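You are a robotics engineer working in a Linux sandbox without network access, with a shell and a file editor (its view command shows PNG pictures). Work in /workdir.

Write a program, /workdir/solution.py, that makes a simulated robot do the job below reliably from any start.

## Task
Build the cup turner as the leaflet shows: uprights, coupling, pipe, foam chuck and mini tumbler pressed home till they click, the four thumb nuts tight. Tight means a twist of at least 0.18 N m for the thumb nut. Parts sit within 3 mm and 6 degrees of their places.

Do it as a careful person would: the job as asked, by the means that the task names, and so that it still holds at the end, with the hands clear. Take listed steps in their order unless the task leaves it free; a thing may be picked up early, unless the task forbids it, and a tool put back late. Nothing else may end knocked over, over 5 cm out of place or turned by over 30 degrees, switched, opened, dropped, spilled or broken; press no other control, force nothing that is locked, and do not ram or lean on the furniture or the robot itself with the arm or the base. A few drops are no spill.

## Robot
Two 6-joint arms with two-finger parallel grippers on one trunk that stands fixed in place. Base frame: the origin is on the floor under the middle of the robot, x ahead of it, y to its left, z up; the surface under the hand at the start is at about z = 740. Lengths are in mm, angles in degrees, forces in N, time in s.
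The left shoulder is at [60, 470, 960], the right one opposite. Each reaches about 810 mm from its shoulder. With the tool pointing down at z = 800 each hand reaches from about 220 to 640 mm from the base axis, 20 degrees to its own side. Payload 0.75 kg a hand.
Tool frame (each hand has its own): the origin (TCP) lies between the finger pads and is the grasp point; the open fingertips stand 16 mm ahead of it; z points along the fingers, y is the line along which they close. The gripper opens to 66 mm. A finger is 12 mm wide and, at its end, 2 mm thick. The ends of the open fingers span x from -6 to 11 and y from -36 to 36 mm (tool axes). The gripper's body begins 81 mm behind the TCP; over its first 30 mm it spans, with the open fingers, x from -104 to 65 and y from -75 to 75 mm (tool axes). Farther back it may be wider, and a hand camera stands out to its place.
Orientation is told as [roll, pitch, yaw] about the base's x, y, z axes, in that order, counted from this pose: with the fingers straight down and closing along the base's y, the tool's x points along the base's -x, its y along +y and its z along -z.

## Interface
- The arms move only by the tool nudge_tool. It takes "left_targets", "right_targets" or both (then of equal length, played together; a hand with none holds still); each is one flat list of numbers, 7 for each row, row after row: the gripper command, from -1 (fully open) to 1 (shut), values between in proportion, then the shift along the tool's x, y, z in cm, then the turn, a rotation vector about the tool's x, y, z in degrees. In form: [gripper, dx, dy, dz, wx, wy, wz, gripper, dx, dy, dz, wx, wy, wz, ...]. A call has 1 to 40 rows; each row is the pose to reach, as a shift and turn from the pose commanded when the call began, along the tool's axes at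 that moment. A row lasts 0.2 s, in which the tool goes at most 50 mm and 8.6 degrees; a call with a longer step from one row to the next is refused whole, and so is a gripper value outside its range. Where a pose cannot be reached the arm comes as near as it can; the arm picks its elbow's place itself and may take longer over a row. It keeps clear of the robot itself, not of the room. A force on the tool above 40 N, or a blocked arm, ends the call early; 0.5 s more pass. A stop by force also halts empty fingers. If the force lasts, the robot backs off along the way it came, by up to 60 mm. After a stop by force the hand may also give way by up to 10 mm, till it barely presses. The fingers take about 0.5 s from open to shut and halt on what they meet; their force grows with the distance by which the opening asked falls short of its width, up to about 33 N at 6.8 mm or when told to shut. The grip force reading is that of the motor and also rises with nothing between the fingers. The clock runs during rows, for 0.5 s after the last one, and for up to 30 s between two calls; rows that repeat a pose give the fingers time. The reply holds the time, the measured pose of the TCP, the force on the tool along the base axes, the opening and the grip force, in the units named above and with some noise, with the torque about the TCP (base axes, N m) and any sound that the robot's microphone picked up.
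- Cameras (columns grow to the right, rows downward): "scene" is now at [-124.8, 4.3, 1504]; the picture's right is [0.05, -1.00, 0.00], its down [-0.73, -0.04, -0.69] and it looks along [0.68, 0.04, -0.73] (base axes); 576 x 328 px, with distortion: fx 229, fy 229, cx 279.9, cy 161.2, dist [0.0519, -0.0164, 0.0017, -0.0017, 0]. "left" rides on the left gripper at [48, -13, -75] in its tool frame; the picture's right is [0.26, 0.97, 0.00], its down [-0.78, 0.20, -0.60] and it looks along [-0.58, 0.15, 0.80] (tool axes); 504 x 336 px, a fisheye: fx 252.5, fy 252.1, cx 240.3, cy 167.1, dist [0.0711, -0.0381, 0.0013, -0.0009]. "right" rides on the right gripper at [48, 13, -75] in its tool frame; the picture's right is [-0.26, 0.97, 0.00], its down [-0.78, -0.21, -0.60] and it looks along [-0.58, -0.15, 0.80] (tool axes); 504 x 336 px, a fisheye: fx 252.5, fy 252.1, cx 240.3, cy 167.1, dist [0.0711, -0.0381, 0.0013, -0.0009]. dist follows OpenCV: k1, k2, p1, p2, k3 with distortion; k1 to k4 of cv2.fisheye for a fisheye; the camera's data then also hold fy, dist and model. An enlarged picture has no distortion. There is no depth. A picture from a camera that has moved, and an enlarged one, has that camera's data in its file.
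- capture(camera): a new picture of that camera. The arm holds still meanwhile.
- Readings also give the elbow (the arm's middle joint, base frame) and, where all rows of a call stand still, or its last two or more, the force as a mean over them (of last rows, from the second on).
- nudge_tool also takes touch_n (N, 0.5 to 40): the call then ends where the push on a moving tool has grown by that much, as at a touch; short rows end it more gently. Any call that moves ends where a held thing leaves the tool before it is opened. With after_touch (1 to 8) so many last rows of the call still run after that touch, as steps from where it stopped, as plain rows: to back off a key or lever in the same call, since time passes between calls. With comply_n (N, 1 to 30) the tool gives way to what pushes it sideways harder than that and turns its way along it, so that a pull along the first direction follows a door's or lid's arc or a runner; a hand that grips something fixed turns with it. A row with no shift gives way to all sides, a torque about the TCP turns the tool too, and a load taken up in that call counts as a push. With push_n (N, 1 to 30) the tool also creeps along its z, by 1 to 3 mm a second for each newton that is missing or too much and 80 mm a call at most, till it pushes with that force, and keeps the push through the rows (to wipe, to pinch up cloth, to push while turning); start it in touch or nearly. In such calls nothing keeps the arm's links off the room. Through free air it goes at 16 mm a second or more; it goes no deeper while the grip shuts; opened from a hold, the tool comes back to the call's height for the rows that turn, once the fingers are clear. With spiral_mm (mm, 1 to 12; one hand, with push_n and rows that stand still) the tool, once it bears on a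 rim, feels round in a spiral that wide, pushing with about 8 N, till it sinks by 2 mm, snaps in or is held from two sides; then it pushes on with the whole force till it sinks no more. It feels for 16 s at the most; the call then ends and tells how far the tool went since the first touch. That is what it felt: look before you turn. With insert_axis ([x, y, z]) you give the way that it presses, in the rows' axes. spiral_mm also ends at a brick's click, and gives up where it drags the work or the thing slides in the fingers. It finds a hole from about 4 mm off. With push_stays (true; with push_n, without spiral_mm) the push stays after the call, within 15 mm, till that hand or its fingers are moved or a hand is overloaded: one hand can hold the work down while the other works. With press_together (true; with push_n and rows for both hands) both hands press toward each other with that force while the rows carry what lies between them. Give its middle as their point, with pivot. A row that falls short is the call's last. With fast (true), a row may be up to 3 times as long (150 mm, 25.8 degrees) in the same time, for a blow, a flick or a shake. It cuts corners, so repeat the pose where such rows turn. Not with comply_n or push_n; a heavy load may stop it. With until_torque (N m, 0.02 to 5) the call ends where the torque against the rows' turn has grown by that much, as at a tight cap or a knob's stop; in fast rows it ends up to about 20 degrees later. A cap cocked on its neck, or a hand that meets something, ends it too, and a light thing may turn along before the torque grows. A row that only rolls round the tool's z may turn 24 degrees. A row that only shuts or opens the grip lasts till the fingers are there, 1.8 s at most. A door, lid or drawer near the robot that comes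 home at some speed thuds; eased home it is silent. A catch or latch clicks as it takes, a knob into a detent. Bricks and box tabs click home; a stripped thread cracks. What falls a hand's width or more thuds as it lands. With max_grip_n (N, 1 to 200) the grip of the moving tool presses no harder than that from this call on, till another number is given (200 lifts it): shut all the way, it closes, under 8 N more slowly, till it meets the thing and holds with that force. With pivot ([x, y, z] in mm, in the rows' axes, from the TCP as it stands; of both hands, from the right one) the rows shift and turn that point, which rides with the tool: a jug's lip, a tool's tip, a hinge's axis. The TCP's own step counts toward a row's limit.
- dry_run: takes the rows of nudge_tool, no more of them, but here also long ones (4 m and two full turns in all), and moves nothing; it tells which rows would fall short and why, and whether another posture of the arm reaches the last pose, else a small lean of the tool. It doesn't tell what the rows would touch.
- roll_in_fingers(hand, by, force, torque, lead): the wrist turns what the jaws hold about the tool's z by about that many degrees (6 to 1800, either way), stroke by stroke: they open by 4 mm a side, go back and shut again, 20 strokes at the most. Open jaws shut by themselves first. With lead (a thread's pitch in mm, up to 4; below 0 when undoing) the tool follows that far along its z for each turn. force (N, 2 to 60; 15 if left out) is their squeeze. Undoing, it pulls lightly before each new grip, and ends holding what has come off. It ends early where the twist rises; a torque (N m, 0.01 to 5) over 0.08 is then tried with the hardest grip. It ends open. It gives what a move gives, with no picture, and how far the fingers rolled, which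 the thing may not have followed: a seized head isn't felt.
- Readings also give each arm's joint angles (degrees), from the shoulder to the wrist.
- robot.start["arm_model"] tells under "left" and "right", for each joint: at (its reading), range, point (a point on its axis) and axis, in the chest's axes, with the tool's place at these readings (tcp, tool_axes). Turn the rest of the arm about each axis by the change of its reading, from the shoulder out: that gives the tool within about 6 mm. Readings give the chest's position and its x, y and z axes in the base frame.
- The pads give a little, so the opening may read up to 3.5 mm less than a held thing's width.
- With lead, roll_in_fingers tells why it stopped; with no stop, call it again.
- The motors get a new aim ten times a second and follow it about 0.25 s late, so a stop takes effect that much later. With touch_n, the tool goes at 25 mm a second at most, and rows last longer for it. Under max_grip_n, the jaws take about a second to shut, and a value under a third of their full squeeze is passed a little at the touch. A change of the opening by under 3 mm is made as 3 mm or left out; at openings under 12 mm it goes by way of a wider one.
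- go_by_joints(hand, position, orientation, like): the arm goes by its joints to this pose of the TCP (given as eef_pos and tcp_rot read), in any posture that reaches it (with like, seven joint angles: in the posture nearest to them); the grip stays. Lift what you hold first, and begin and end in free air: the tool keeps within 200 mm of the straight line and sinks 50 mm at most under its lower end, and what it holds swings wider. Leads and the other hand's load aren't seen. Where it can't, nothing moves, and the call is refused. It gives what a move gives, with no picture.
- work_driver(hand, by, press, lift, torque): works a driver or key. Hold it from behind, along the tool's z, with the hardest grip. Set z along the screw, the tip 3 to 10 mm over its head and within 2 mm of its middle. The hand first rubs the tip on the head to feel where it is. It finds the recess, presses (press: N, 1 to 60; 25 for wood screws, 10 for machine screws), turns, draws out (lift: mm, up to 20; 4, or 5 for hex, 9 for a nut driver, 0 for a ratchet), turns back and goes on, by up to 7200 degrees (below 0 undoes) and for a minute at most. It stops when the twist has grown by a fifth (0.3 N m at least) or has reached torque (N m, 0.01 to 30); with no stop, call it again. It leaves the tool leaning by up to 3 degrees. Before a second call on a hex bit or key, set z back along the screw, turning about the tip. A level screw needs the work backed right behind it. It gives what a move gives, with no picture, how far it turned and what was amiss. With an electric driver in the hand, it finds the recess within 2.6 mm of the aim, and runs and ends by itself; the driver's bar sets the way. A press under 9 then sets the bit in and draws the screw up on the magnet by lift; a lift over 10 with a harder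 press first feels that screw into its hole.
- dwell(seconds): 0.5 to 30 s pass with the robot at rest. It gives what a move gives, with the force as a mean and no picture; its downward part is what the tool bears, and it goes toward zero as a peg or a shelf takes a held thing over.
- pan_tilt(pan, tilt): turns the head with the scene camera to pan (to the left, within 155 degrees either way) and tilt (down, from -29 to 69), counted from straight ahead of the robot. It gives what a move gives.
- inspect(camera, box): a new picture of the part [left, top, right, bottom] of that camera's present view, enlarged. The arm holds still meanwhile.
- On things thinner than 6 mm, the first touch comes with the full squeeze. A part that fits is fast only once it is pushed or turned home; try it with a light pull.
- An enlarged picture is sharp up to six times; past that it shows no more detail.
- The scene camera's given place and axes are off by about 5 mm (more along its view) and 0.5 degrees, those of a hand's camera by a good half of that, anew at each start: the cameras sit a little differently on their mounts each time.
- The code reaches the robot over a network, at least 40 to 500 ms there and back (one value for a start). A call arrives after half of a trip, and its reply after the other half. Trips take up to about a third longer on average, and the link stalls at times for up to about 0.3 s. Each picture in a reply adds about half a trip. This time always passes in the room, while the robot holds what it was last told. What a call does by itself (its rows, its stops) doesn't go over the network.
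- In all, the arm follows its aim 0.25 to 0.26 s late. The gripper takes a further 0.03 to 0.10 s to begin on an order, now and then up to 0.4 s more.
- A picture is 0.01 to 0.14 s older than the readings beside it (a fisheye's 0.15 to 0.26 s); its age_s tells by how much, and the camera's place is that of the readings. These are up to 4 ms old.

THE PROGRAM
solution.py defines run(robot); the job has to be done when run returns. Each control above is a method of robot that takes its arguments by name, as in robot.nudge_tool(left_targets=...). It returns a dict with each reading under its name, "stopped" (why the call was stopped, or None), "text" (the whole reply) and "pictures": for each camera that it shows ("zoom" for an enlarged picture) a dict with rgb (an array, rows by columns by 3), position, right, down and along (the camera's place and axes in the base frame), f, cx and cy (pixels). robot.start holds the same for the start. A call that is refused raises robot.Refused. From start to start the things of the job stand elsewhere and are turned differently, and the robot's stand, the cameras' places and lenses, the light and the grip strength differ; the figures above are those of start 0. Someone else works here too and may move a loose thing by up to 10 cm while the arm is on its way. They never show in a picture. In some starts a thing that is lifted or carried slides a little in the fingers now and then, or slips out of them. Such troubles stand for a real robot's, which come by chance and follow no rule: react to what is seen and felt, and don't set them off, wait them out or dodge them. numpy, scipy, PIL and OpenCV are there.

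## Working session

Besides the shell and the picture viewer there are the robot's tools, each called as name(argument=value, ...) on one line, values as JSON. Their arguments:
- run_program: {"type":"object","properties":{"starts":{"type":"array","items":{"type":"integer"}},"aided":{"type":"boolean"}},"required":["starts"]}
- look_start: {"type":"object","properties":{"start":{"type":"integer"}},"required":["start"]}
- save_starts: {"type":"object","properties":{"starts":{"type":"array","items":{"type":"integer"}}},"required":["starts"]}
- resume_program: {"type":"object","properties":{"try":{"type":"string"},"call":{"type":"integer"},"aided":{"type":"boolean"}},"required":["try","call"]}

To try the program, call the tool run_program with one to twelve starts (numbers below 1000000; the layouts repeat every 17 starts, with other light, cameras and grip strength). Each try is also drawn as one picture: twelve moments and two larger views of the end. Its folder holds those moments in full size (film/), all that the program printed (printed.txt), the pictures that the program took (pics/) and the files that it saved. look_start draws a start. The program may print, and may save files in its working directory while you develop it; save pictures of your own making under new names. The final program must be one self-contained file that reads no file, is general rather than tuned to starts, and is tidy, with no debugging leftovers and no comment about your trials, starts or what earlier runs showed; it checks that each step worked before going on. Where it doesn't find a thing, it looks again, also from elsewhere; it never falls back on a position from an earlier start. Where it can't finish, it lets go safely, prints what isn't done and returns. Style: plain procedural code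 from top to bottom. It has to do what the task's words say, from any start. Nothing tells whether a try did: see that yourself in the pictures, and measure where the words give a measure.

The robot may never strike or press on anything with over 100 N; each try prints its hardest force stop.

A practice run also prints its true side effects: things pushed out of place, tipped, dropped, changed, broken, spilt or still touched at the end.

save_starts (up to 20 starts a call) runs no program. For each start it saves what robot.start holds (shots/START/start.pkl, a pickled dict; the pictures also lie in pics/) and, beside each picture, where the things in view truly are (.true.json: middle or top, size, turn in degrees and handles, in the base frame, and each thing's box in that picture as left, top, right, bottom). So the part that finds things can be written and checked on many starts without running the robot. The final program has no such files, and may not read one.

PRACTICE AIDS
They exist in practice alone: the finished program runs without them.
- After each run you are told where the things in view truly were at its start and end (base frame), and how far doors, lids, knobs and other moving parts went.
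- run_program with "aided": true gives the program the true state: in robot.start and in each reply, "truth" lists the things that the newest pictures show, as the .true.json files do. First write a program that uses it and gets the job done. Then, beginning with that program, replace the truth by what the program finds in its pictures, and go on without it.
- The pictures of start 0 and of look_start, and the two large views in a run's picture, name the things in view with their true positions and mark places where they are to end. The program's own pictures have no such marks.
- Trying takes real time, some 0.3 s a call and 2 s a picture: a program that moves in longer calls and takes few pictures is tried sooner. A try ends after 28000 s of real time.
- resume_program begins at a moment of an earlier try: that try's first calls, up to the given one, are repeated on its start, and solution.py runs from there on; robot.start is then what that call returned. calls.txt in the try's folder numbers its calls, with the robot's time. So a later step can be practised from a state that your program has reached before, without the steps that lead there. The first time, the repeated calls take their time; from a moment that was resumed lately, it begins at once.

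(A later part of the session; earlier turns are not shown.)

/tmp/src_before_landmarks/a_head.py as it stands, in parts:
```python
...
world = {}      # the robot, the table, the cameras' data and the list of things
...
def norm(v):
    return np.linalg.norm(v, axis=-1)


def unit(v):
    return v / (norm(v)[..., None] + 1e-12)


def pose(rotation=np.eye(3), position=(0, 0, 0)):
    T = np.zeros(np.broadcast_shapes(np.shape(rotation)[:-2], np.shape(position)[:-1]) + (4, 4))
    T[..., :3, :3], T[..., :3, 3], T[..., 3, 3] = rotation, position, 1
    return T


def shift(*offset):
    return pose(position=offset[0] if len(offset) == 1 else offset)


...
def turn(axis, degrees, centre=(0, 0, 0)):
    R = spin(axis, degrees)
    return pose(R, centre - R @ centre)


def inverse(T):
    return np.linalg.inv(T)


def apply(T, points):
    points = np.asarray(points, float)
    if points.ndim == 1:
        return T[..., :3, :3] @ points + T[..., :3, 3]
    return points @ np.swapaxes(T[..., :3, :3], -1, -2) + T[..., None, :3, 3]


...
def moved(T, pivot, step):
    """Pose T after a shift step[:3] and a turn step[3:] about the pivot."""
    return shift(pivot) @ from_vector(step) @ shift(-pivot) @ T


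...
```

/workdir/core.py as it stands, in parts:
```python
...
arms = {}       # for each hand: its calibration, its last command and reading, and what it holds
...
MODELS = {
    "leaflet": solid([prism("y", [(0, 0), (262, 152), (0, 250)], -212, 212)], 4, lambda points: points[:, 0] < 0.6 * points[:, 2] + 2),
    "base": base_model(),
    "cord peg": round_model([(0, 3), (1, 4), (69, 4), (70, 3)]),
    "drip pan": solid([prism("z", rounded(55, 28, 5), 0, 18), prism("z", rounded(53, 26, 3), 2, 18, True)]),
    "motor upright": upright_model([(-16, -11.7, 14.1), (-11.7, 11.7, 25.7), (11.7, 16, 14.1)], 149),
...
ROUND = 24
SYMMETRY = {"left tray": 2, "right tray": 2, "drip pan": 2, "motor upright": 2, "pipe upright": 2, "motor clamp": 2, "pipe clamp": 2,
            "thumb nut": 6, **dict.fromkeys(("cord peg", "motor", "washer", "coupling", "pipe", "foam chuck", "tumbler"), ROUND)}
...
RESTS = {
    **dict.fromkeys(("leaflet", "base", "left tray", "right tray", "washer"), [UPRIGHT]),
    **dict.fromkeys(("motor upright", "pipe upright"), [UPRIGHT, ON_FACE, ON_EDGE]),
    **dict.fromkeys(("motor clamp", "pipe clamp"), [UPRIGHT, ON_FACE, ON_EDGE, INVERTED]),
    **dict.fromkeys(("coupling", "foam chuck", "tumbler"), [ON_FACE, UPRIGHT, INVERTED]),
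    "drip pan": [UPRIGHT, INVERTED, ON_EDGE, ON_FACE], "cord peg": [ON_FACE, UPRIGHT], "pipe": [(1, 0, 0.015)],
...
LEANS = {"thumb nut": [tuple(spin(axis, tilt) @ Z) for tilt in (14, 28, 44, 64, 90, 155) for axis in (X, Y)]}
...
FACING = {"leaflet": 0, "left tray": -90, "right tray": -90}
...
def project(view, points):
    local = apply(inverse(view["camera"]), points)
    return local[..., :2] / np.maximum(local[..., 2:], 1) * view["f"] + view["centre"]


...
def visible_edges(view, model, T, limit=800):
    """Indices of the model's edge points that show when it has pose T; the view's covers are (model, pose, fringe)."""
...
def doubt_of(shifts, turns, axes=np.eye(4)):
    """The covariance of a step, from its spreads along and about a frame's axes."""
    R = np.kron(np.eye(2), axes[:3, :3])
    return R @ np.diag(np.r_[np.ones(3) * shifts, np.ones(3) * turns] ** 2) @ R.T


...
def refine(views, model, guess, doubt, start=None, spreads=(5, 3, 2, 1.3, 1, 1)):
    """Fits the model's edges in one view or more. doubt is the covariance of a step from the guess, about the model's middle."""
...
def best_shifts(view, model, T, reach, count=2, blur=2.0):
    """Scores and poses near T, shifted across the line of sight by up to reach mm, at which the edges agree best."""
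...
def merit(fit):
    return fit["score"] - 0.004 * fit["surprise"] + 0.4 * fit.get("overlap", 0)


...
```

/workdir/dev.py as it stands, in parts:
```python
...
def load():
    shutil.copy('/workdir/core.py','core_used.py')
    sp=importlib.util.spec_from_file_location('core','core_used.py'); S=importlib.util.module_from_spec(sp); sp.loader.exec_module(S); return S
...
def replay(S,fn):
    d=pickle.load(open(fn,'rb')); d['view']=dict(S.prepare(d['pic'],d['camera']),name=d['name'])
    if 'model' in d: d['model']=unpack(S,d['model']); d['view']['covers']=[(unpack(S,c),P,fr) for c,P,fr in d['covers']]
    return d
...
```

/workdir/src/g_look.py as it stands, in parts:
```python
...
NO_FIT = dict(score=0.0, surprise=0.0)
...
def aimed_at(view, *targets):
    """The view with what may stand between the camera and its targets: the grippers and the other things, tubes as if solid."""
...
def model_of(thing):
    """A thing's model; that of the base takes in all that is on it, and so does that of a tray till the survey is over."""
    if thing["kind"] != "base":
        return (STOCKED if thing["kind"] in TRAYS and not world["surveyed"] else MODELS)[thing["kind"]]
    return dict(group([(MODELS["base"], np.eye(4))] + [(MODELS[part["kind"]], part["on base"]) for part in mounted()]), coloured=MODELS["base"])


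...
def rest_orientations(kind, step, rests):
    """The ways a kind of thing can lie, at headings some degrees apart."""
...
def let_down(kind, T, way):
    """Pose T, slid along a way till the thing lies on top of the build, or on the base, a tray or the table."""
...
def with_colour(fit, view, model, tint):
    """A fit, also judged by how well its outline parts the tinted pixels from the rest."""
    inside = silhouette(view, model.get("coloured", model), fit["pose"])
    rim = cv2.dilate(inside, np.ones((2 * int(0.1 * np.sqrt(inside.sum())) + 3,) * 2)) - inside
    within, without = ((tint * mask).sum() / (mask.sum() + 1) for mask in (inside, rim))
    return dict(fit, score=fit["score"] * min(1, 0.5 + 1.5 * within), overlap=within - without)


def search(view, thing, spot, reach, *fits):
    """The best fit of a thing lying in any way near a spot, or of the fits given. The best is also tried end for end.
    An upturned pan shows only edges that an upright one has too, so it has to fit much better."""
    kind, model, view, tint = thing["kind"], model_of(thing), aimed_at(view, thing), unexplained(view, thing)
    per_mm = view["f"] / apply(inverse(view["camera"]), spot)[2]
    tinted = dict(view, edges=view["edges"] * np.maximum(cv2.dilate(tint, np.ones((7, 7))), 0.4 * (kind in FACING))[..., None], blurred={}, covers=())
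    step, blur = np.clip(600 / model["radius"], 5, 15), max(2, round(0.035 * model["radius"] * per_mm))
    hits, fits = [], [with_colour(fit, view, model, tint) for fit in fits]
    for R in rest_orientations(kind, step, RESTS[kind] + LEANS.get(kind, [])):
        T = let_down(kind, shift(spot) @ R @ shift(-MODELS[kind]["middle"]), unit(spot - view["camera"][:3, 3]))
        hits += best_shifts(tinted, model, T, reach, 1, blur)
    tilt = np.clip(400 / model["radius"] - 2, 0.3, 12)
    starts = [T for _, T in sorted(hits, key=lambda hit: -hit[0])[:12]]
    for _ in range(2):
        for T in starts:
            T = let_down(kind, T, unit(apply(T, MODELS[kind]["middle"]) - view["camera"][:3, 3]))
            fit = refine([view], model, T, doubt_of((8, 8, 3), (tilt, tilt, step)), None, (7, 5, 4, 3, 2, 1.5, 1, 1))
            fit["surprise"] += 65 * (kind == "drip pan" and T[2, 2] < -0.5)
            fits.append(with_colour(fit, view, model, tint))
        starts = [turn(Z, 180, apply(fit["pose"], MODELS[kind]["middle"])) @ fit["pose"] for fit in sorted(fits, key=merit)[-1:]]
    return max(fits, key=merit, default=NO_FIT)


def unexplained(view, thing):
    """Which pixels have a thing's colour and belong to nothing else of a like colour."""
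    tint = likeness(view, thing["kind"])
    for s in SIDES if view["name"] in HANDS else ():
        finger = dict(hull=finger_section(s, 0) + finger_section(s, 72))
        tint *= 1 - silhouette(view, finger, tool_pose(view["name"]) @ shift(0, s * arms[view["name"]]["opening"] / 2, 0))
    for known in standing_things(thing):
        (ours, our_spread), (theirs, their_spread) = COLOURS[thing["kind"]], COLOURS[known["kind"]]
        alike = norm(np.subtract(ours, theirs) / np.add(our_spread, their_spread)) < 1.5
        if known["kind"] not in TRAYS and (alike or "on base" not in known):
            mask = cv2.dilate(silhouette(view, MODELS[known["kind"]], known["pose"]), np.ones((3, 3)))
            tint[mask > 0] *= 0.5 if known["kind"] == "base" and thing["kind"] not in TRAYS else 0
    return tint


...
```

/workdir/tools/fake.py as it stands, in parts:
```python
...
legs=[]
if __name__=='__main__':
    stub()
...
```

View /tmp/m.jpg

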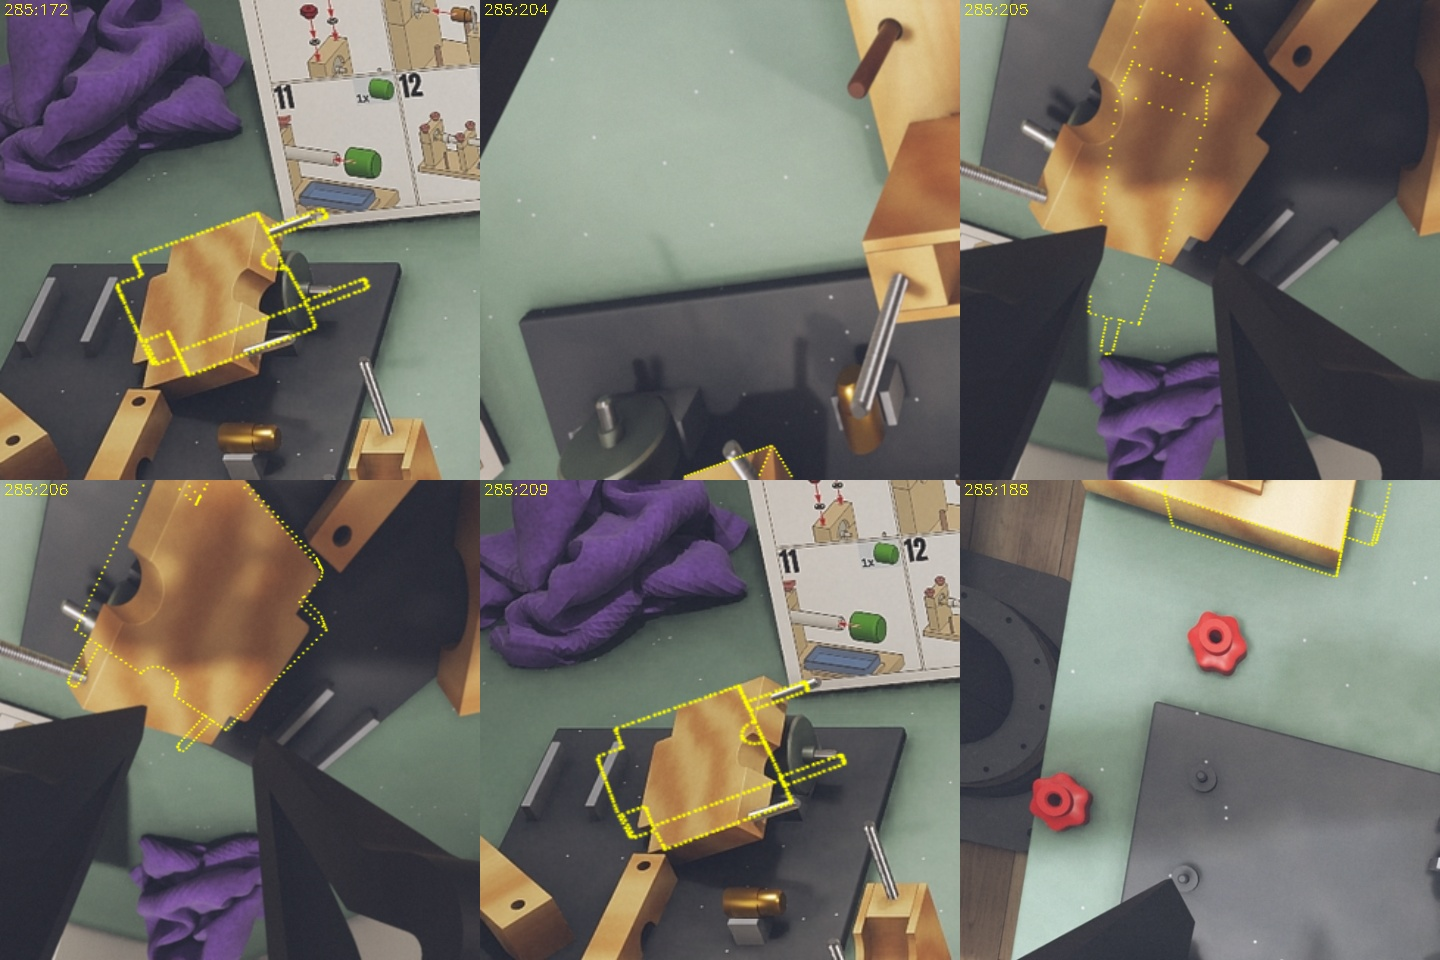

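```bash
cd /workdir; sed -n 37,112p src/a_head.py | grep -A7 -E "^def (moved|turn|pose|shift|from_vector)"; python - <<'E'
import sys; sys.path.insert(0,'/tmp'); from ed import *
cut('src/g_look.py','def search(view, thing, spot, reach, *fits):','def unexplained(view, thing):','''def level_guesses(view, thing, spot, reach):
    """The poses near a spot, of a thing that rests in one of its usual ways, at which the edges agree best."""
    kind, model, hits = thing["kind"], model_of(thing), []
    blur = max(2, round(0.035 * model["radius"] * view["f"] / apply(inverse(view["camera"]), spot)[2]))
    for R in rest_orientations(kind, np.clip(600 / model["radius"], 5, 15), RESTS[kind] + LEANS.get(kind, [])):
        T = let_down(kind, shift(spot) @ R @ shift(-MODELS[kind]["middle"]), unit(spot - view["camera"][:3, 3]))
        hits += best_shifts(view, model, T, reach, 1, blur)
    return [T for _, T in sorted(hits, key=lambda hit: -hit[0])[:12]]


def leaning_guesses(view, thing, spot, reach):
    """The same for a thing that has fallen and leans at any angle: many turns are tried roughly, the better ones ever more finely."""
    model, random, sight = MODELS[thing["kind"]], np.random.default_rng(len(thing["misses"]) + len(world["unfound"])), spot - view["camera"][:3, 3]
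    turns = Rotation.random(400 if SYMMETRY.get(thing["kind"]) == ROUND else 1800, random).as_matrix()
    tries = pose(turns, spot - turns @ model["middle"])
    tries = [shift(sight / sight[2] * (world["table"] + 5 - apply(T, model["hull"])[:, 2].min())) @ T for T in tries]
    for blur, keep, scatter in ((0.07, 60, 7), (0.05, 30, 4), (0.035, 12, 0)):
        blur = max(2, round(blur * model["radius"] * view["f"] / norm(sight)))
        hits = [hit for T in tries for hit in best_shifts(view, model, T, reach, 1, blur)]
        best = [T for _, T in sorted(hits, key=lambda hit: -hit[0])[:keep]]
        tries = best + [moved(T, apply(T, model["middle"]), np.r_[0, 0, 0, random.normal(0, scatter, 3)]) for T in best for _ in range(8)]
    return best


def search(view, thing, spot, reach, *fits, guesses=level_guesses):
    """The best fit of a thing lying near a spot, or of the fits given. The best is also tried end for end.
    An upturned pan shows only edges that an upright one has too, so it has to fit much better."""
    kind, model, view, tint = thing["kind"], model_of(thing), aimed_at(view, thing), unexplained(view, thing)
    tinted = dict(view, edges=view["edges"] * np.maximum(cv2.dilate(tint, np.ones((7, 7))), 0.4 * (kind in FACING))[..., None], blurred={}, covers=())
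    starts, fits = guesses(tinted, thing, spot, reach), [with_colour(fit, view, model, tint) for fit in fits]
    tilt = np.clip(400 / model["radius"] - 2, 0.3 if guesses is level_guesses else 6, 12)
    for _ in range(2):
        for T in starts:
            T = let_down(kind, T, unit(apply(T, MODELS[kind]["middle"]) - view["camera"][:3, 3]))
            fit = refine([view], model, T, doubt_of((8, 8, 3), (tilt, tilt, np.clip(600 / model["radius"], 5, 15))), None, (7, 5, 4, 3, 2, 1.5, 1, 1))
            fit["surprise"] += 65 * (kind == "drip pan" and T[2, 2] < -0.5)
            fits.append(with_colour(fit, view, model, tint))
        starts = [turn(Z, 180, apply(fit["pose"], MODELS[kind]["middle"])) @ fit["pose"] for fit in sorted(fits, key=merit)[-1:]]
    return max(fits, key=merit, default=NO_FIT)


''')
E
./build.sh; grep -n "def search\|'search'" -A8 dev.py | head -30; python - <<'E'
import pickle; d=pickle.load(open('/workdir/runs/053_start285/ov/172.pkl','rb')); print(d.keys())
E
```

```text
def pose(rotation=np.eye(3), position=(0, 0, 0)):
    T = np.zeros(np.broadcast_shapes(np.shape(rotation)[:-2], np.shape(position)[:-1]) + (4, 4))
    T[..., :3, :3], T[..., :3, 3], T[..., 3, 3] = rotation, position, 1
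    return T


def shift(*offset):
    return pose(position=offset[0] if len(offset) == 1 else offset)


def spin(axis, degrees):
    """The rotation matrices for one angle or many."""
    return Rotation.from_rotvec(np.multiply.outer(degrees, unit(np.asarray(axis, float))), degrees=True).as_matrix()

--
def turn(axis, degrees, centre=(0, 0, 0)):
    R = spin(axis, degrees)
    return pose(R, centre - R @ centre)


def inverse(T):
    return np.linalg.inv(T)

--
def from_vector(v):
    """The pose of a shift v[:3] and a rotation vector v[3:]."""
    return pose(Rotation.from_rotvec(v[..., 3:], degrees=True).as_matrix(), v[..., :3])


def to_vector(T):
    return np.concatenate([T[..., :3, 3], Rotation.from_matrix(T[..., :3, :3]).as_rotvec(degrees=True)], -1)

--
def moved(T, pivot, step):
    """Pose T after a shift step[:3] and a turn step[3:] about the pivot."""
    return shift(pivot) @ from_vector(step) @ shift(-pivot) @ T


def step_between(A, B, point):
    """The step that takes pose A to pose B, counted at a point of the moving frame."""
    return np.r_[apply(B, point) - apply(A, point), to_vector(B @ inverse(A))[3:]]
62:    def search(view,th,spot,reach,*fits):
63-        t=time.process_time(); f=se(view,th,spot,reach,*fits)
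64-        try:
65-            m=S.model_of(th); l=f"search {th['kind']} {view['name']} sc {f['score']:.2f} su {f['surprise']:.0f} ov {f.get('overlap',0):.2f}"
66-            show(S,view,[(m,f['pose'])] if 'pose' in f else [],l); log(f"  #{st['n']}",l,*( (S.apply(f['pose'],m['middle']),'up',f['pose'][2,:3].round(2).tolist()) if 'pose' in f else ()),'%.1fs'%(time.process_time()-t))
67-            dump(view,kind=th['kind'],index=[t is th for t in S.world['things']].index(True),spot=spot,reach=reach,fit=f,world={k:v for k,v in S.world.items() if k not in('robot','lenses')},arms=S.arms)
68-        except Exception as x: log('LOGGER ERROR',repr(x))
69-        return f
70-    S.fit_near,S.search=fit_near,search
dict_keys(['pic', 'camera', 'name', 'tools', 'kind', 'index', 'spot', 'reach', 'fit', 'world', 'arms'])
```

```bash
cd /workdir; python - <<'E'
import sys; sys.path.insert(0,'/tmp'); from ed import *
sub('dev.py','''    def search(view,th,spot,reach,*fits):
        t=time.process_time(); f=se(view,th,spot,reach,*fits)''','''    def search(view,th,spot,reach,*fits,**k):
        t=time.process_time(); f=se(view,th,spot,reach,*fits,**k)''')
E
cat > /tmp/s1.py <<'E'
import sys,time; sys.path.insert(0,'/tmp'); from crop import *
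np.set_printoptions(suppress=True,precision=2,linewidth=150)
def setup(a):
    r,n=a.split(':'); d=dev.replay(S,f'/workdir/runs/{r}/ov/{int(n):03d}.pkl')
    S.world.update(d['world']); S.arms.update(d['arms']); return d,d['view'],S.world['things'][d['index']]
def draw(d,m,T,label):
    v=d['view']; im=np.ascontiguousarray(d['pic']['rgb'][...,::-1]); k=S.visible_edges(v,m,T)
    for p in S.project(v,S.apply(T,m['points'][k]))[::2]: cv2.circle(im,tuple(np.round(p*8).astype(int)),5,(0,255,255),-1,cv2.LINE_AA,3)
    h,w=im.shape[:2]
    if w>h: c=int(np.clip(S.project(v,S.apply(T,m['middle']))[0]-h/2,0,w-h)); im=im[:,c:c+h]
    im=cv2.resize(im,(400,400)); cv2.putText(im,label,(3,14),0,0.5,(0,255,255),1); return im
if __name__=='__main__':
  ims=[]
  for a in sys.argv[2:]:
    d,v,th=setup(a)
    for seed in range(int(sys.argv[1])):
        th['misses']=[np.zeros(3)]*seed; t=time.time()
        f=S.search(v,th,d['spot'],d['reach'],guesses=S.leaning_guesses); m=S.MODELS[th['kind']]
        print(a,th['kind'],'level %.2f/%.2f'%(d['fit']['score'],S.merit(d['fit'])),'lean %.2f/%.2f'%(f['score'],S.merit(f)),'su %.0f'%f['surprise'],S.apply(f['pose'],m['middle']),f['pose'][2,:3],'%.0fs'%(time.time()-t),flush=True)
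    ims.append(draw(d,m,f['pose'],a[-7:]))
  cv2.imwrite('/tmp/m%s.jpg'%sys.argv[2][-3:],np.hstack(ims))
E
nproc; python /tmp/s1.py 2 053_start285:172 053_start285:209 & python /tmp/s1.py 2 053_start269:161 053_start269:162 & python /tmp/s1.py 1 053_start269:165 053_start285:176 053_start262:171; wait
```

```text
2
053_start285:172 pipe upright level 0.21/0.29 lean 0.69/0.81 su 0 [650.53 420.54 796.46] [-0.82  0.33  0.47] 63s
053_start269:161 motor upright level 0.24/0.35 lean 0.65/0.79 su 1 [635.72 393.43 819.38] [0.06 0.24 0.97] 71s
053_start269:165 motor upright level 0.25/0.28 lean 0.35/0.49 su 0 [ 232.07 -256.5   812.27] [-0.49 -0.65  0.58] 77s
053_start285:172 pipe upright level 0.21/0.29 lean 0.69/0.81 su 0 [650.22 420.38 796.73] [-0.82  0.33  0.47] 62s
053_start269:161 motor upright level 0.24/0.35 lean 0.65/0.79 su 0 [636.09 393.61 819.05] [0.07 0.24 0.97] 70s
053_start285:176 pipe upright level 0.39/0.45 lean 0.39/0.44 su 0 [380.71  64.33 807.73] [-0.66  0.75  0.  ] 66s
053_start285:209 pipe upright level 0.20/0.28 lean 0.69/0.81 su 0 [650.   420.31 796.93] [-0.82  0.33  0.47] 64s
053_start269:162 motor upright level 0.22/0.35 lean 0.66/0.80 su 1 [635.52 393.34 819.5 ] [0.06 0.24 0.97] 72s
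053_start262:171 motor upright level 0.68/0.83 lean 0.68/0.83 su 0 [677.52 586.51 756.88] [ 1. -0.  0.] 78s
053_start285:209 pipe upright level 0.20/0.28 lean 0.69/0.81 su 1 [652.27 421.51 794.89] [-0.82  0.33  0.47] 49s
053_start269:162 motor upright level 0.22/0.35 lean 0.60/0.73 su 3 [628.68 390.09 825.59] [-0.06 -0.24  0.97] 33s
```

```bash
cd /workdir; wc -l src/*.py; cat src/g_look.py
```

```text
   112 src/a_head.py
   155 src/b_solids.py
   132 src/c_parts.py
   140 src/d_vision.py
   223 src/e_arms.py
   152 src/f_paths.py
   300 src/g_look.py
   176 src/h_survey.py
   208 src/i_grips.py
   224 src/j_handle.py
   119 src/k_base.py
   303 src/l_fit.py
   110 src/m_run.py
  2354 total


# ---------------------------------------------------------------- finding things

# Colours against the table's: log red / green, log blue / green and log brightness, as middle and spread.
WOOD, PLAIN = ((0.28, -0.23, -0.2), (0.13, 0.13, 0.5)), (0.11, 0.06)
COLOURS = {
    "leaflet": ((*PLAIN, 0.3), (0.06, 0.06, 0.15)), "base": ((0.2, -0.15, 0.12), (0.1, 0.13, 0.3)),
    "left tray": ((0.09, 0.11, -0.56), (0.06, 0.09, 0.28)), "right tray": ((0.1, 0.1, -0.42), (0.06, 0.08, 0.28)),
    "motor upright": WOOD, "pipe upright": WOOD, "motor clamp": WOOD, "pipe clamp": WOOD,
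    "cord peg": ((0.33, 0.03, -0.75), (0.14, 0.09, 0.35)), "drip pan": ((-0.26, 0.55, -0.4), (0.17, 0.2, 0.5)),
    "motor": ((0.07, 0, -0.45), (0.07, 0.07, 0.42)), "washer": ((*PLAIN, 0.1), (0.05, 0.05, 0.3)),
    "thumb nut": ((0.85, 0.08, -0.4), (0.33, 0.16, 0.5)), "coupling": ((0.33, -0.35, -0.55), (0.13, 0.22, 0.4)),
    "pipe": ((*PLAIN, 0.2), (0.05, 0.05, 0.25)), "foam chuck": ((-0.22, -0.68, -0.3), (0.17, 0.25, 0.5)),
    "tumbler": ((0.5, 0.31, -0.1), (0.26, 0.16, 0.45)), "table": ((0, 0, -0.1), (0.05, 0.06, 0.4)),
}


NO_FIT = dict(score=0.0, surprise=0.0)


def shades(rgb):
    level = np.log(rgb + 8)
    return np.stack([level[..., 0] - level[..., 1], level[..., 2] - level[..., 1], level.mean(-1)], -1)


def likeness(view, kind):
    """How much each pixel has the colour of a kind of thing. Each time that one was not found, more colours will do."""
    middle, spread = COLOURS[kind] * np.array([[1], [1 + 0.3 * min(world["unfound"].count(kind), 3)]])
    return np.exp(-0.5 * norm((shades(view["rgb"]) - world["table shade"][view["name"]] - middle) / spread) ** 3 / 1.7).astype(np.float32)


def snap(camera, points):
    """A view of the part of a camera's picture that holds the points."""
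    lens = world["lenses"][camera]
    eye = world["scene"] if camera == "scene" else tool_pose(camera) @ arms[camera]["mount"]
    local = apply(inverse(eye), points)
    angle = np.radians(np.minimum(angle_between(local, Z), 60))[:, None]
    pixels = unit(local[:, :2]) * lens["f"] * (np.tan(angle) if camera == "scene" else angle * (1 + 0.05 * angle ** 2))
    size = np.array(lens["rgb"].shape[1::-1])
    low, high = (np.clip(corner + [lens["cx"], lens["cy"]], 0, size) for corner in (pixels.min(0), pixels.max(0)))
    shape = size / size[1] if camera == "scene" else np.ones(2)
    half = shape * np.clip(((high - low) / shape).max() / 2 + 3, size[1] / 11, size[1] / 2)
    centre = np.clip((low + high) / 2, half, size - half)
    reply = listen(world["robot"].inspect(camera=camera, box=[int(v) for v in np.r_[centre - half, centre + half]]))
    return dict(prepare(reply["pictures"]["zoom"], eye), name=camera)


def around(point, radius):
    return point + radius * np.r_[np.eye(3), -np.eye(3)]


def outline_of(model, T, slack):
    return np.vstack([around(point, slack) for point in apply(T, model["corners"])])


def aimed_at(view, *targets):
    """The view with what may stand between the camera and its targets: the grippers and the other things, tubes as if solid."""
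    covers = []
    for hand in HANDS:
        if hand == view["name"] or in_view(view, PALM, tool_pose(hand)) or in_view(view, FINGERS[0], tool_pose(hand)):
            covers += [(fingers(arms[hand]["opening"]), tool_pose(hand), 0.8)] + [(PALM, tool_pose(hand), 3)] * (hand != view["name"])
    for thing in world["things"]:
        if thing["pose"] is not None and not any(thing is target for target in targets) and in_view(view, MODELS[thing["kind"]], thing["pose"]):
            model = MODELS[thing["kind"]]
            covers.append((dict(model, pieces=model["pieces"][:1]) if thing["kind"] in ("pipe", "tumbler") else model, thing["pose"], -0.9))
    return dict(view, covers=covers)


def in_view(view, model, T):
    pixels = project(view, apply(T, model["corners"]))
    return np.all(pixels.max(0) > 0) and np.all(pixels.min(0) < view["size"])


def shade_around(view, thing):
    """The table's shades in a ring round a thing."""
    ring = apply(thing["pose"], np.c_[arc((0, 0), 1, 0, 357, 120) * (MODELS[thing["kind"]]["high"][:2] * 1.2 + 30), np.zeros(120)])
    for model, place, _ in aimed_at(view)["covers"]:
        ring = ring[~hidden_by(model, place, ring, view["camera"][:3, 3], 2)]
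    pixels = project(view, ring)
    column, row = pixels[in_picture(view, pixels)].astype(int).T
    return shades(view["rgb"][row, column])


def silhouette(view, model, T):
    mask, points = np.zeros(view["size"][::-1], np.uint8), apply(T, model["hull"])
    pixels = np.clip(project(view, points), -3000, 3000)[apply(inverse(view["camera"]), points)[:, 2] > 20]
    return cv2.fillConvexPoly(mask, cv2.convexHull(np.round(pixels).astype(np.int32)), 1) if len(pixels) else mask


def reach_of(doubt):
    """How far off a thing may be."""
    return 2.5 * np.sqrt(np.linalg.eigvalsh(doubt[:3, :3])[-1])


def fit_near(views, model, T, doubt):
    """The best fit of a model that is within its doubt of pose T."""
    reach, middle, starts = reach_of(doubt), apply(T, model["middle"]), [T]
    for view in views:
        steps = np.random.default_rng(0).multivariate_normal(np.zeros(6), doubt, 12)
        sight = middle - view["camera"][:3, 3]
        steps[:, :3] = np.outer(steps[:, :3] @ unit(sight), unit(sight))
        change = (np.radians(norm(steps[:, 3:])) + norm(steps[:, :3]) / norm(sight)).mean() * model["radius"] * view["f"] / norm(sight)
        tries = [T, *moved(T, middle, np.stack([steps, -steps])[:, :int(change / 1.5)].reshape(-1, 6))] if change > 3 else [T]
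        hits = [hit for guess in tries for hit in best_shifts(view, model, guess, reach, blur=2.5)]
        starts += [start for _, start in sorted(hits, key=lambda hit: -hit[0])[:4 // len(views)]]
    best = max((refine(views, model, T, doubt, start) for start in starts), key=merit)
    return max(best, refine(views, model, T, doubt, best["pose"], (6, 5, 4, 3, 2, 1.3, 1, 1)), key=merit)


def merit(fit):
    return fit["score"] - 0.004 * fit["surprise"] + 0.4 * fit.get("overlap", 0)


def mounted():
    return [thing for thing in world["things"] if "on base" in thing]


def model_of(thing):
    """A thing's model; that of the base takes in all that is on it, and so does that of a tray till the survey is over."""
    if thing["kind"] != "base":
        return (STOCKED if thing["kind"] in TRAYS and not world["surveyed"] else MODELS)[thing["kind"]]
    return dict(group([(MODELS["base"], np.eye(4))] + [(MODELS[part["kind"]], part["on base"]) for part in mounted()]), coloured=MODELS["base"])


def put(thing, T):
    """Notes where a thing is, or with None that this is not known."""
    thing["pose"] = T
    for part in mounted() if thing["kind"] == "base" else []:
        part["pose"] = None if T is None else T @ part["on base"]


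def rest_orientations(kind, step, rests):
    """The ways a kind of thing can lie, at headings some degrees apart."""
    found = []
    for up in rests:
        turns = SYMMETRY.get(kind, 1) if up[:2] == (0, 0) else 1
        headings = FACING[kind] + np.arange(-35, 36, step) if kind in FACING else np.arange(0, 360 / turns, step) if turns < ROUND else [0]
        found += [turn(Z, a) @ aligning(np.array(up, float), Z) for a in headings]
    return found


def let_down(kind, T, way):
    """Pose T, slid along a way till the thing lies on top of the build, or on the base, a tray or the table."""
    model = MODELS[kind]
    supports = [thing for thing in standing_things() if kind not in ("base", "leaflet", *TRAYS)]
    foot = np.r_[apply(T, model["middle"])[:2], apply(T, model["hull"])[:, 2].min()]
    offsets = np.outer(world["table"] + np.arange(150, -0.1, -0.5) - foot[2], way / way[2])
    build = [thing for thing in supports if "on base" in thing]
    met = offsets[gaps(foot + offsets, 0, build, 2, False) < 0]
    if len(met) and gaps(apply(T, SKINS[kind]) + met[0] + 1.5 * Z, 0, build, 2, False).min() > 0:
        return shift(met[0]) @ T
    grounds = [thing for thing in supports if thing["kind"] in ("base", *TRAYS)]
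    touching = gaps(apply(T, SKINS[kind]) + offsets[-61:, None], 0, grounds, 2, False).min(1) < 0.1
    return shift(offsets[touching.argmax() - 61 if touching.any() else -1]) @ T


def with_colour(fit, view, model, tint):
    """A fit, also judged by how well its outline parts the tinted pixels from the rest."""
    inside = silhouette(view, model.get("coloured", model), fit["pose"])
    rim = cv2.dilate(inside, np.ones((2 * int(0.1 * np.sqrt(inside.sum())) + 3,) * 2)) - inside
    within, without = ((tint * mask).sum() / (mask.sum() + 1) for mask in (inside, rim))
    return dict(fit, score=fit["score"] * min(1, 0.5 + 1.5 * within), overlap=within - without)


def level_guesses(view, thing, spot, reach):
    """The poses near a spot, of a thing that rests in one of its usual ways, at which the edges agree best."""
    kind, model, hits = thing["kind"], model_of(thing), []
    blur = max(2, round(0.035 * model["radius"] * view["f"] / apply(inverse(view["camera"]), spot)[2]))
    for R in rest_orientations(kind, np.clip(600 / model["radius"], 5, 15), RESTS[kind] + LEANS.get(kind, [])):
        T = let_down(kind, shift(spot) @ R @ shift(-MODELS[kind]["middle"]), unit(spot - view["camera"][:3, 3]))
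        hits += best_shifts(view, model, T, reach, 1, blur)
    return [T for _, T in sorted(hits, key=lambda hit: -hit[0])[:12]]


def leaning_guesses(view, thing, spot, reach):
    """The same for a thing that has fallen and leans at any angle: many turns are tried roughly, the better ones ever more finely."""
    model, random, sight = MODELS[thing["kind"]], np.random.default_rng(len(thing["misses"]) + len(world["unfound"])), spot - view["camera"][:3, 3]
    turns = Rotation.random(400 if SYMMETRY.get(thing["kind"]) == ROUND else 1800, random).as_matrix()
    tries = pose(turns, spot - turns @ model["middle"])
    tries = [shift(sight / sight[2] * (world["table"] + 5 - apply(T, model["hull"])[:, 2].min())) @ T for T in tries]
    for blur, keep, scatter in ((0.07, 60, 7), (0.05, 30, 4), (0.035, 12, 0)):
        blur = max(2, round(blur * model["radius"] * view["f"] / norm(sight)))
        hits = [hit for T in tries for hit in best_shifts(view, model, T, reach, 1, blur)]
        best = [T for _, T in sorted(hits, key=lambda hit: -hit[0])[:keep]]
        tries = best + [moved(T, apply(T, model["middle"]), np.r_[0, 0, 0, random.normal(0, scatter, 3)]) for T in best for _ in range(8)]
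    return best


def search(view, thing, spot, reach, *fits, guesses=level_guesses):
    """The best fit of a thing lying near a spot, or of the fits given. The best is also tried end for end.
    An upturned pan shows only edges that an upright one has too, so it has to fit much better."""
    kind, model, view, tint = thing["kind"], model_of(thing), aimed_at(view, thing), unexplained(view, thing)
    tinted = dict(view, edges=view["edges"] * np.maximum(cv2.dilate(tint, np.ones((7, 7))), 0.4 * (kind in FACING))[..., None], blurred={}, covers=())
    starts, fits = guesses(tinted, thing, spot, reach), [with_colour(fit, view, model, tint) for fit in fits]
    tilt = np.clip(400 / model["radius"] - 2, 0.3 if guesses is level_guesses else 6, 12)
    for _ in range(2):
        for T in starts:
            T = let_down(kind, T, unit(apply(T, MODELS[kind]["middle"]) - view["camera"][:3, 3]))
            fit = refine([view], model, T, doubt_of((8, 8, 3), (tilt, tilt, np.clip(600 / model["radius"], 5, 15))), None, (7, 5, 4, 3, 2, 1.5, 1, 1))
            fit["surprise"] += 65 * (kind == "drip pan" and T[2, 2] < -0.5)
            fits.append(with_colour(fit, view, model, tint))
        starts = [turn(Z, 180, apply(fit["pose"], MODELS[kind]["middle"])) @ fit["pose"] for fit in sorted(fits, key=merit)[-1:]]
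    return max(fits, key=merit, default=NO_FIT)


def unexplained(view, thing):
    """Which pixels have a thing's colour and belong to nothing else of a like colour."""
    tint = likeness(view, thing["kind"])
    for s in SIDES if view["name"] in HANDS else ():
        finger = dict(hull=finger_section(s, 0) + finger_section(s, 72))
        tint *= 1 - silhouette(view, finger, tool_pose(view["name"]) @ shift(0, s * arms[view["name"]]["opening"] / 2, 0))
    for known in standing_things(thing):
        (ours, our_spread), (theirs, their_spread) = COLOURS[thing["kind"]], COLOURS[known["kind"]]
        alike = norm(np.subtract(ours, theirs) / np.add(our_spread, their_spread)) < 1.5
        if known["kind"] not in TRAYS and (alike or "on base" not in known):
            mask = cv2.dilate(silhouette(view, MODELS[known["kind"]], known["pose"]), np.ones((3, 3)))
            tint[mask > 0] *= 0.5 if known["kind"] == "base" and thing["kind"] not in TRAYS else 0
    return tint


def table_views():
    """Views of the whole table. Their novelty is high near edges that were not there at the end of the survey."""
    views = [snap("scene", np.array([(x, y + s * 270, world["table"]) for x in (world["front"] + 20, world["front"] + 560) for s in SIDES]))
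             for y in (440, 0, -440)]
    for view, earlier in zip(views, world["surveyed"]):
        fresh = (norm(view["edges"]) > 0.6) & (cv2.dilate(norm(earlier["edges"]), np.ones((5, 5))) < 0.3)
        view["novelty"] = 0.12 + np.minimum(15 * cv2.GaussianBlur(fresh.astype(np.float32), (0, 0), 4), 1)
    return views


def colour_spots(views, thing):
    """Places on the table where a thing's colour gathers, the likeliest first."""
    model, cell = MODELS[thing["kind"]], 3.0
    grid = np.stack(np.meshgrid(np.arange(0, 620 if thing["kind"] == "leaflet" else 520, cell) + world["front"], np.arange(-1300, 0, cell) + world["wall"],
                                [world["table"] + (model["middle"][2] if len(RESTS[thing["kind"]]) == 1 else 15)], indexing="ij"), -1)[:, :, 0]
    tint = np.zeros(grid.shape[:2], np.float32)
    for view in views:
        pixels = project(view, grid)
        tint = np.maximum(tint, sample(unexplained(view, thing) * view.get("novelty", 1), pixels) * in_picture(view, pixels))
    width = 0.4 * model["radius"] / cell
    tint = cv2.GaussianBlur(tint, (0, 0), width) - 0.7 * cv2.GaussianBlur(tint, (0, 0), 3 * width)
    peaks = (tint >= cv2.dilate(tint, np.ones((2 * int(width) + 7,) * 2))) & (tint > 0.25 * tint.max())
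    return grid[peaks][np.argsort(-tint[peaks])]


def misses_near(thing, point):
    """How often a thing was not there when a hand came for it near a point."""
    return sum(norm((point - miss)[:2]) < 25 for miss in thing["misses"])


def best_find(thing, views, first=()):
    """The best fit of a thing at some first spots, and at those that have its colour in some views.
    A doubtful fit far from its spot may be cut off by the picture's rim, so it gets a picture of its own."""
    radius, best = MODELS[thing["kind"]]["radius"], NO_FIT
    for spot in [*first, *colour_spots(views, thing)[:6]]:
        for _ in range(2):
            fit = search(snap(views[0]["name"], around(spot, radius + 30)), thing, spot, 0.4 * radius + 15)
            if not fit["score"]:
                break
            aimed, spot = spot, apply(fit["pose"], MODELS[thing["kind"]]["middle"])
            sight = np.r_[unit(spot - views[0]["camera"][:3, 3]), 0, 0, 0]
            fit["doubt"] = fit["doubt"] + 12 ** 2 * np.outer(sight, sight)
            fit["surprise"] += 40 * (misses_near(thing, spot) // 2) * (thing["kind"] in GRIPS and thing["kind"] != "base")
            best = max(best, fit, key=merit)
            if merit(best) > 0.7:
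                return best
            if norm(spot - aimed) < 45:
                break
    return best


def hand_views(point):
    """Views from the free hands: of a point, and then of the rest of the table."""
    for place in [point, *([world["front"] + 170, y, world["table"]] for y in (130, -130, 400, -400))]:
        hand = HANDS[int(place[1] < 0)]
        if arms[hand]["held"]:
            continue
        with contextlib.suppress(Setback):
            T, q = viewpoints(hand, place, 330, 50)
            travel(hand, T[np.argmin(angle_between((T @ arms[hand]["mount"])[:, :3, 2], -Z) + np.abs(q - joints(hand)).max(1) / 10)], 40)
            yield snap(hand, around(place, 300))
            park(hand)


def find(thing, views, also=(), convincing=lambda fit: fit["score"] >= 0.3):
    """Looks over the whole table for a thing; as long as it is in doubt, also in further views."""
    last = thing["pose"]
    put(thing, None)
    best = best_find(thing, views, [] if last is None else [apply(let_down(thing["kind"], last, -Z), MODELS[thing["kind"]]["middle"])])
    for view in also if merit(best) < 0.5 else ():
        best = max(best, best_find(thing, [view]), key=merit)
        if merit(best) > 0.55:
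            break
    if not convincing(best):
        put(thing, last)
        world["unfound"].append(thing["kind"])
        raise Lost(f"the {thing['kind']} was not found", thing)
    put(thing, best["pose"])
    thing.update(doubt=best["doubt"] + doubt_of((3, 3, 2), 1), sure=False, lost=False)
```

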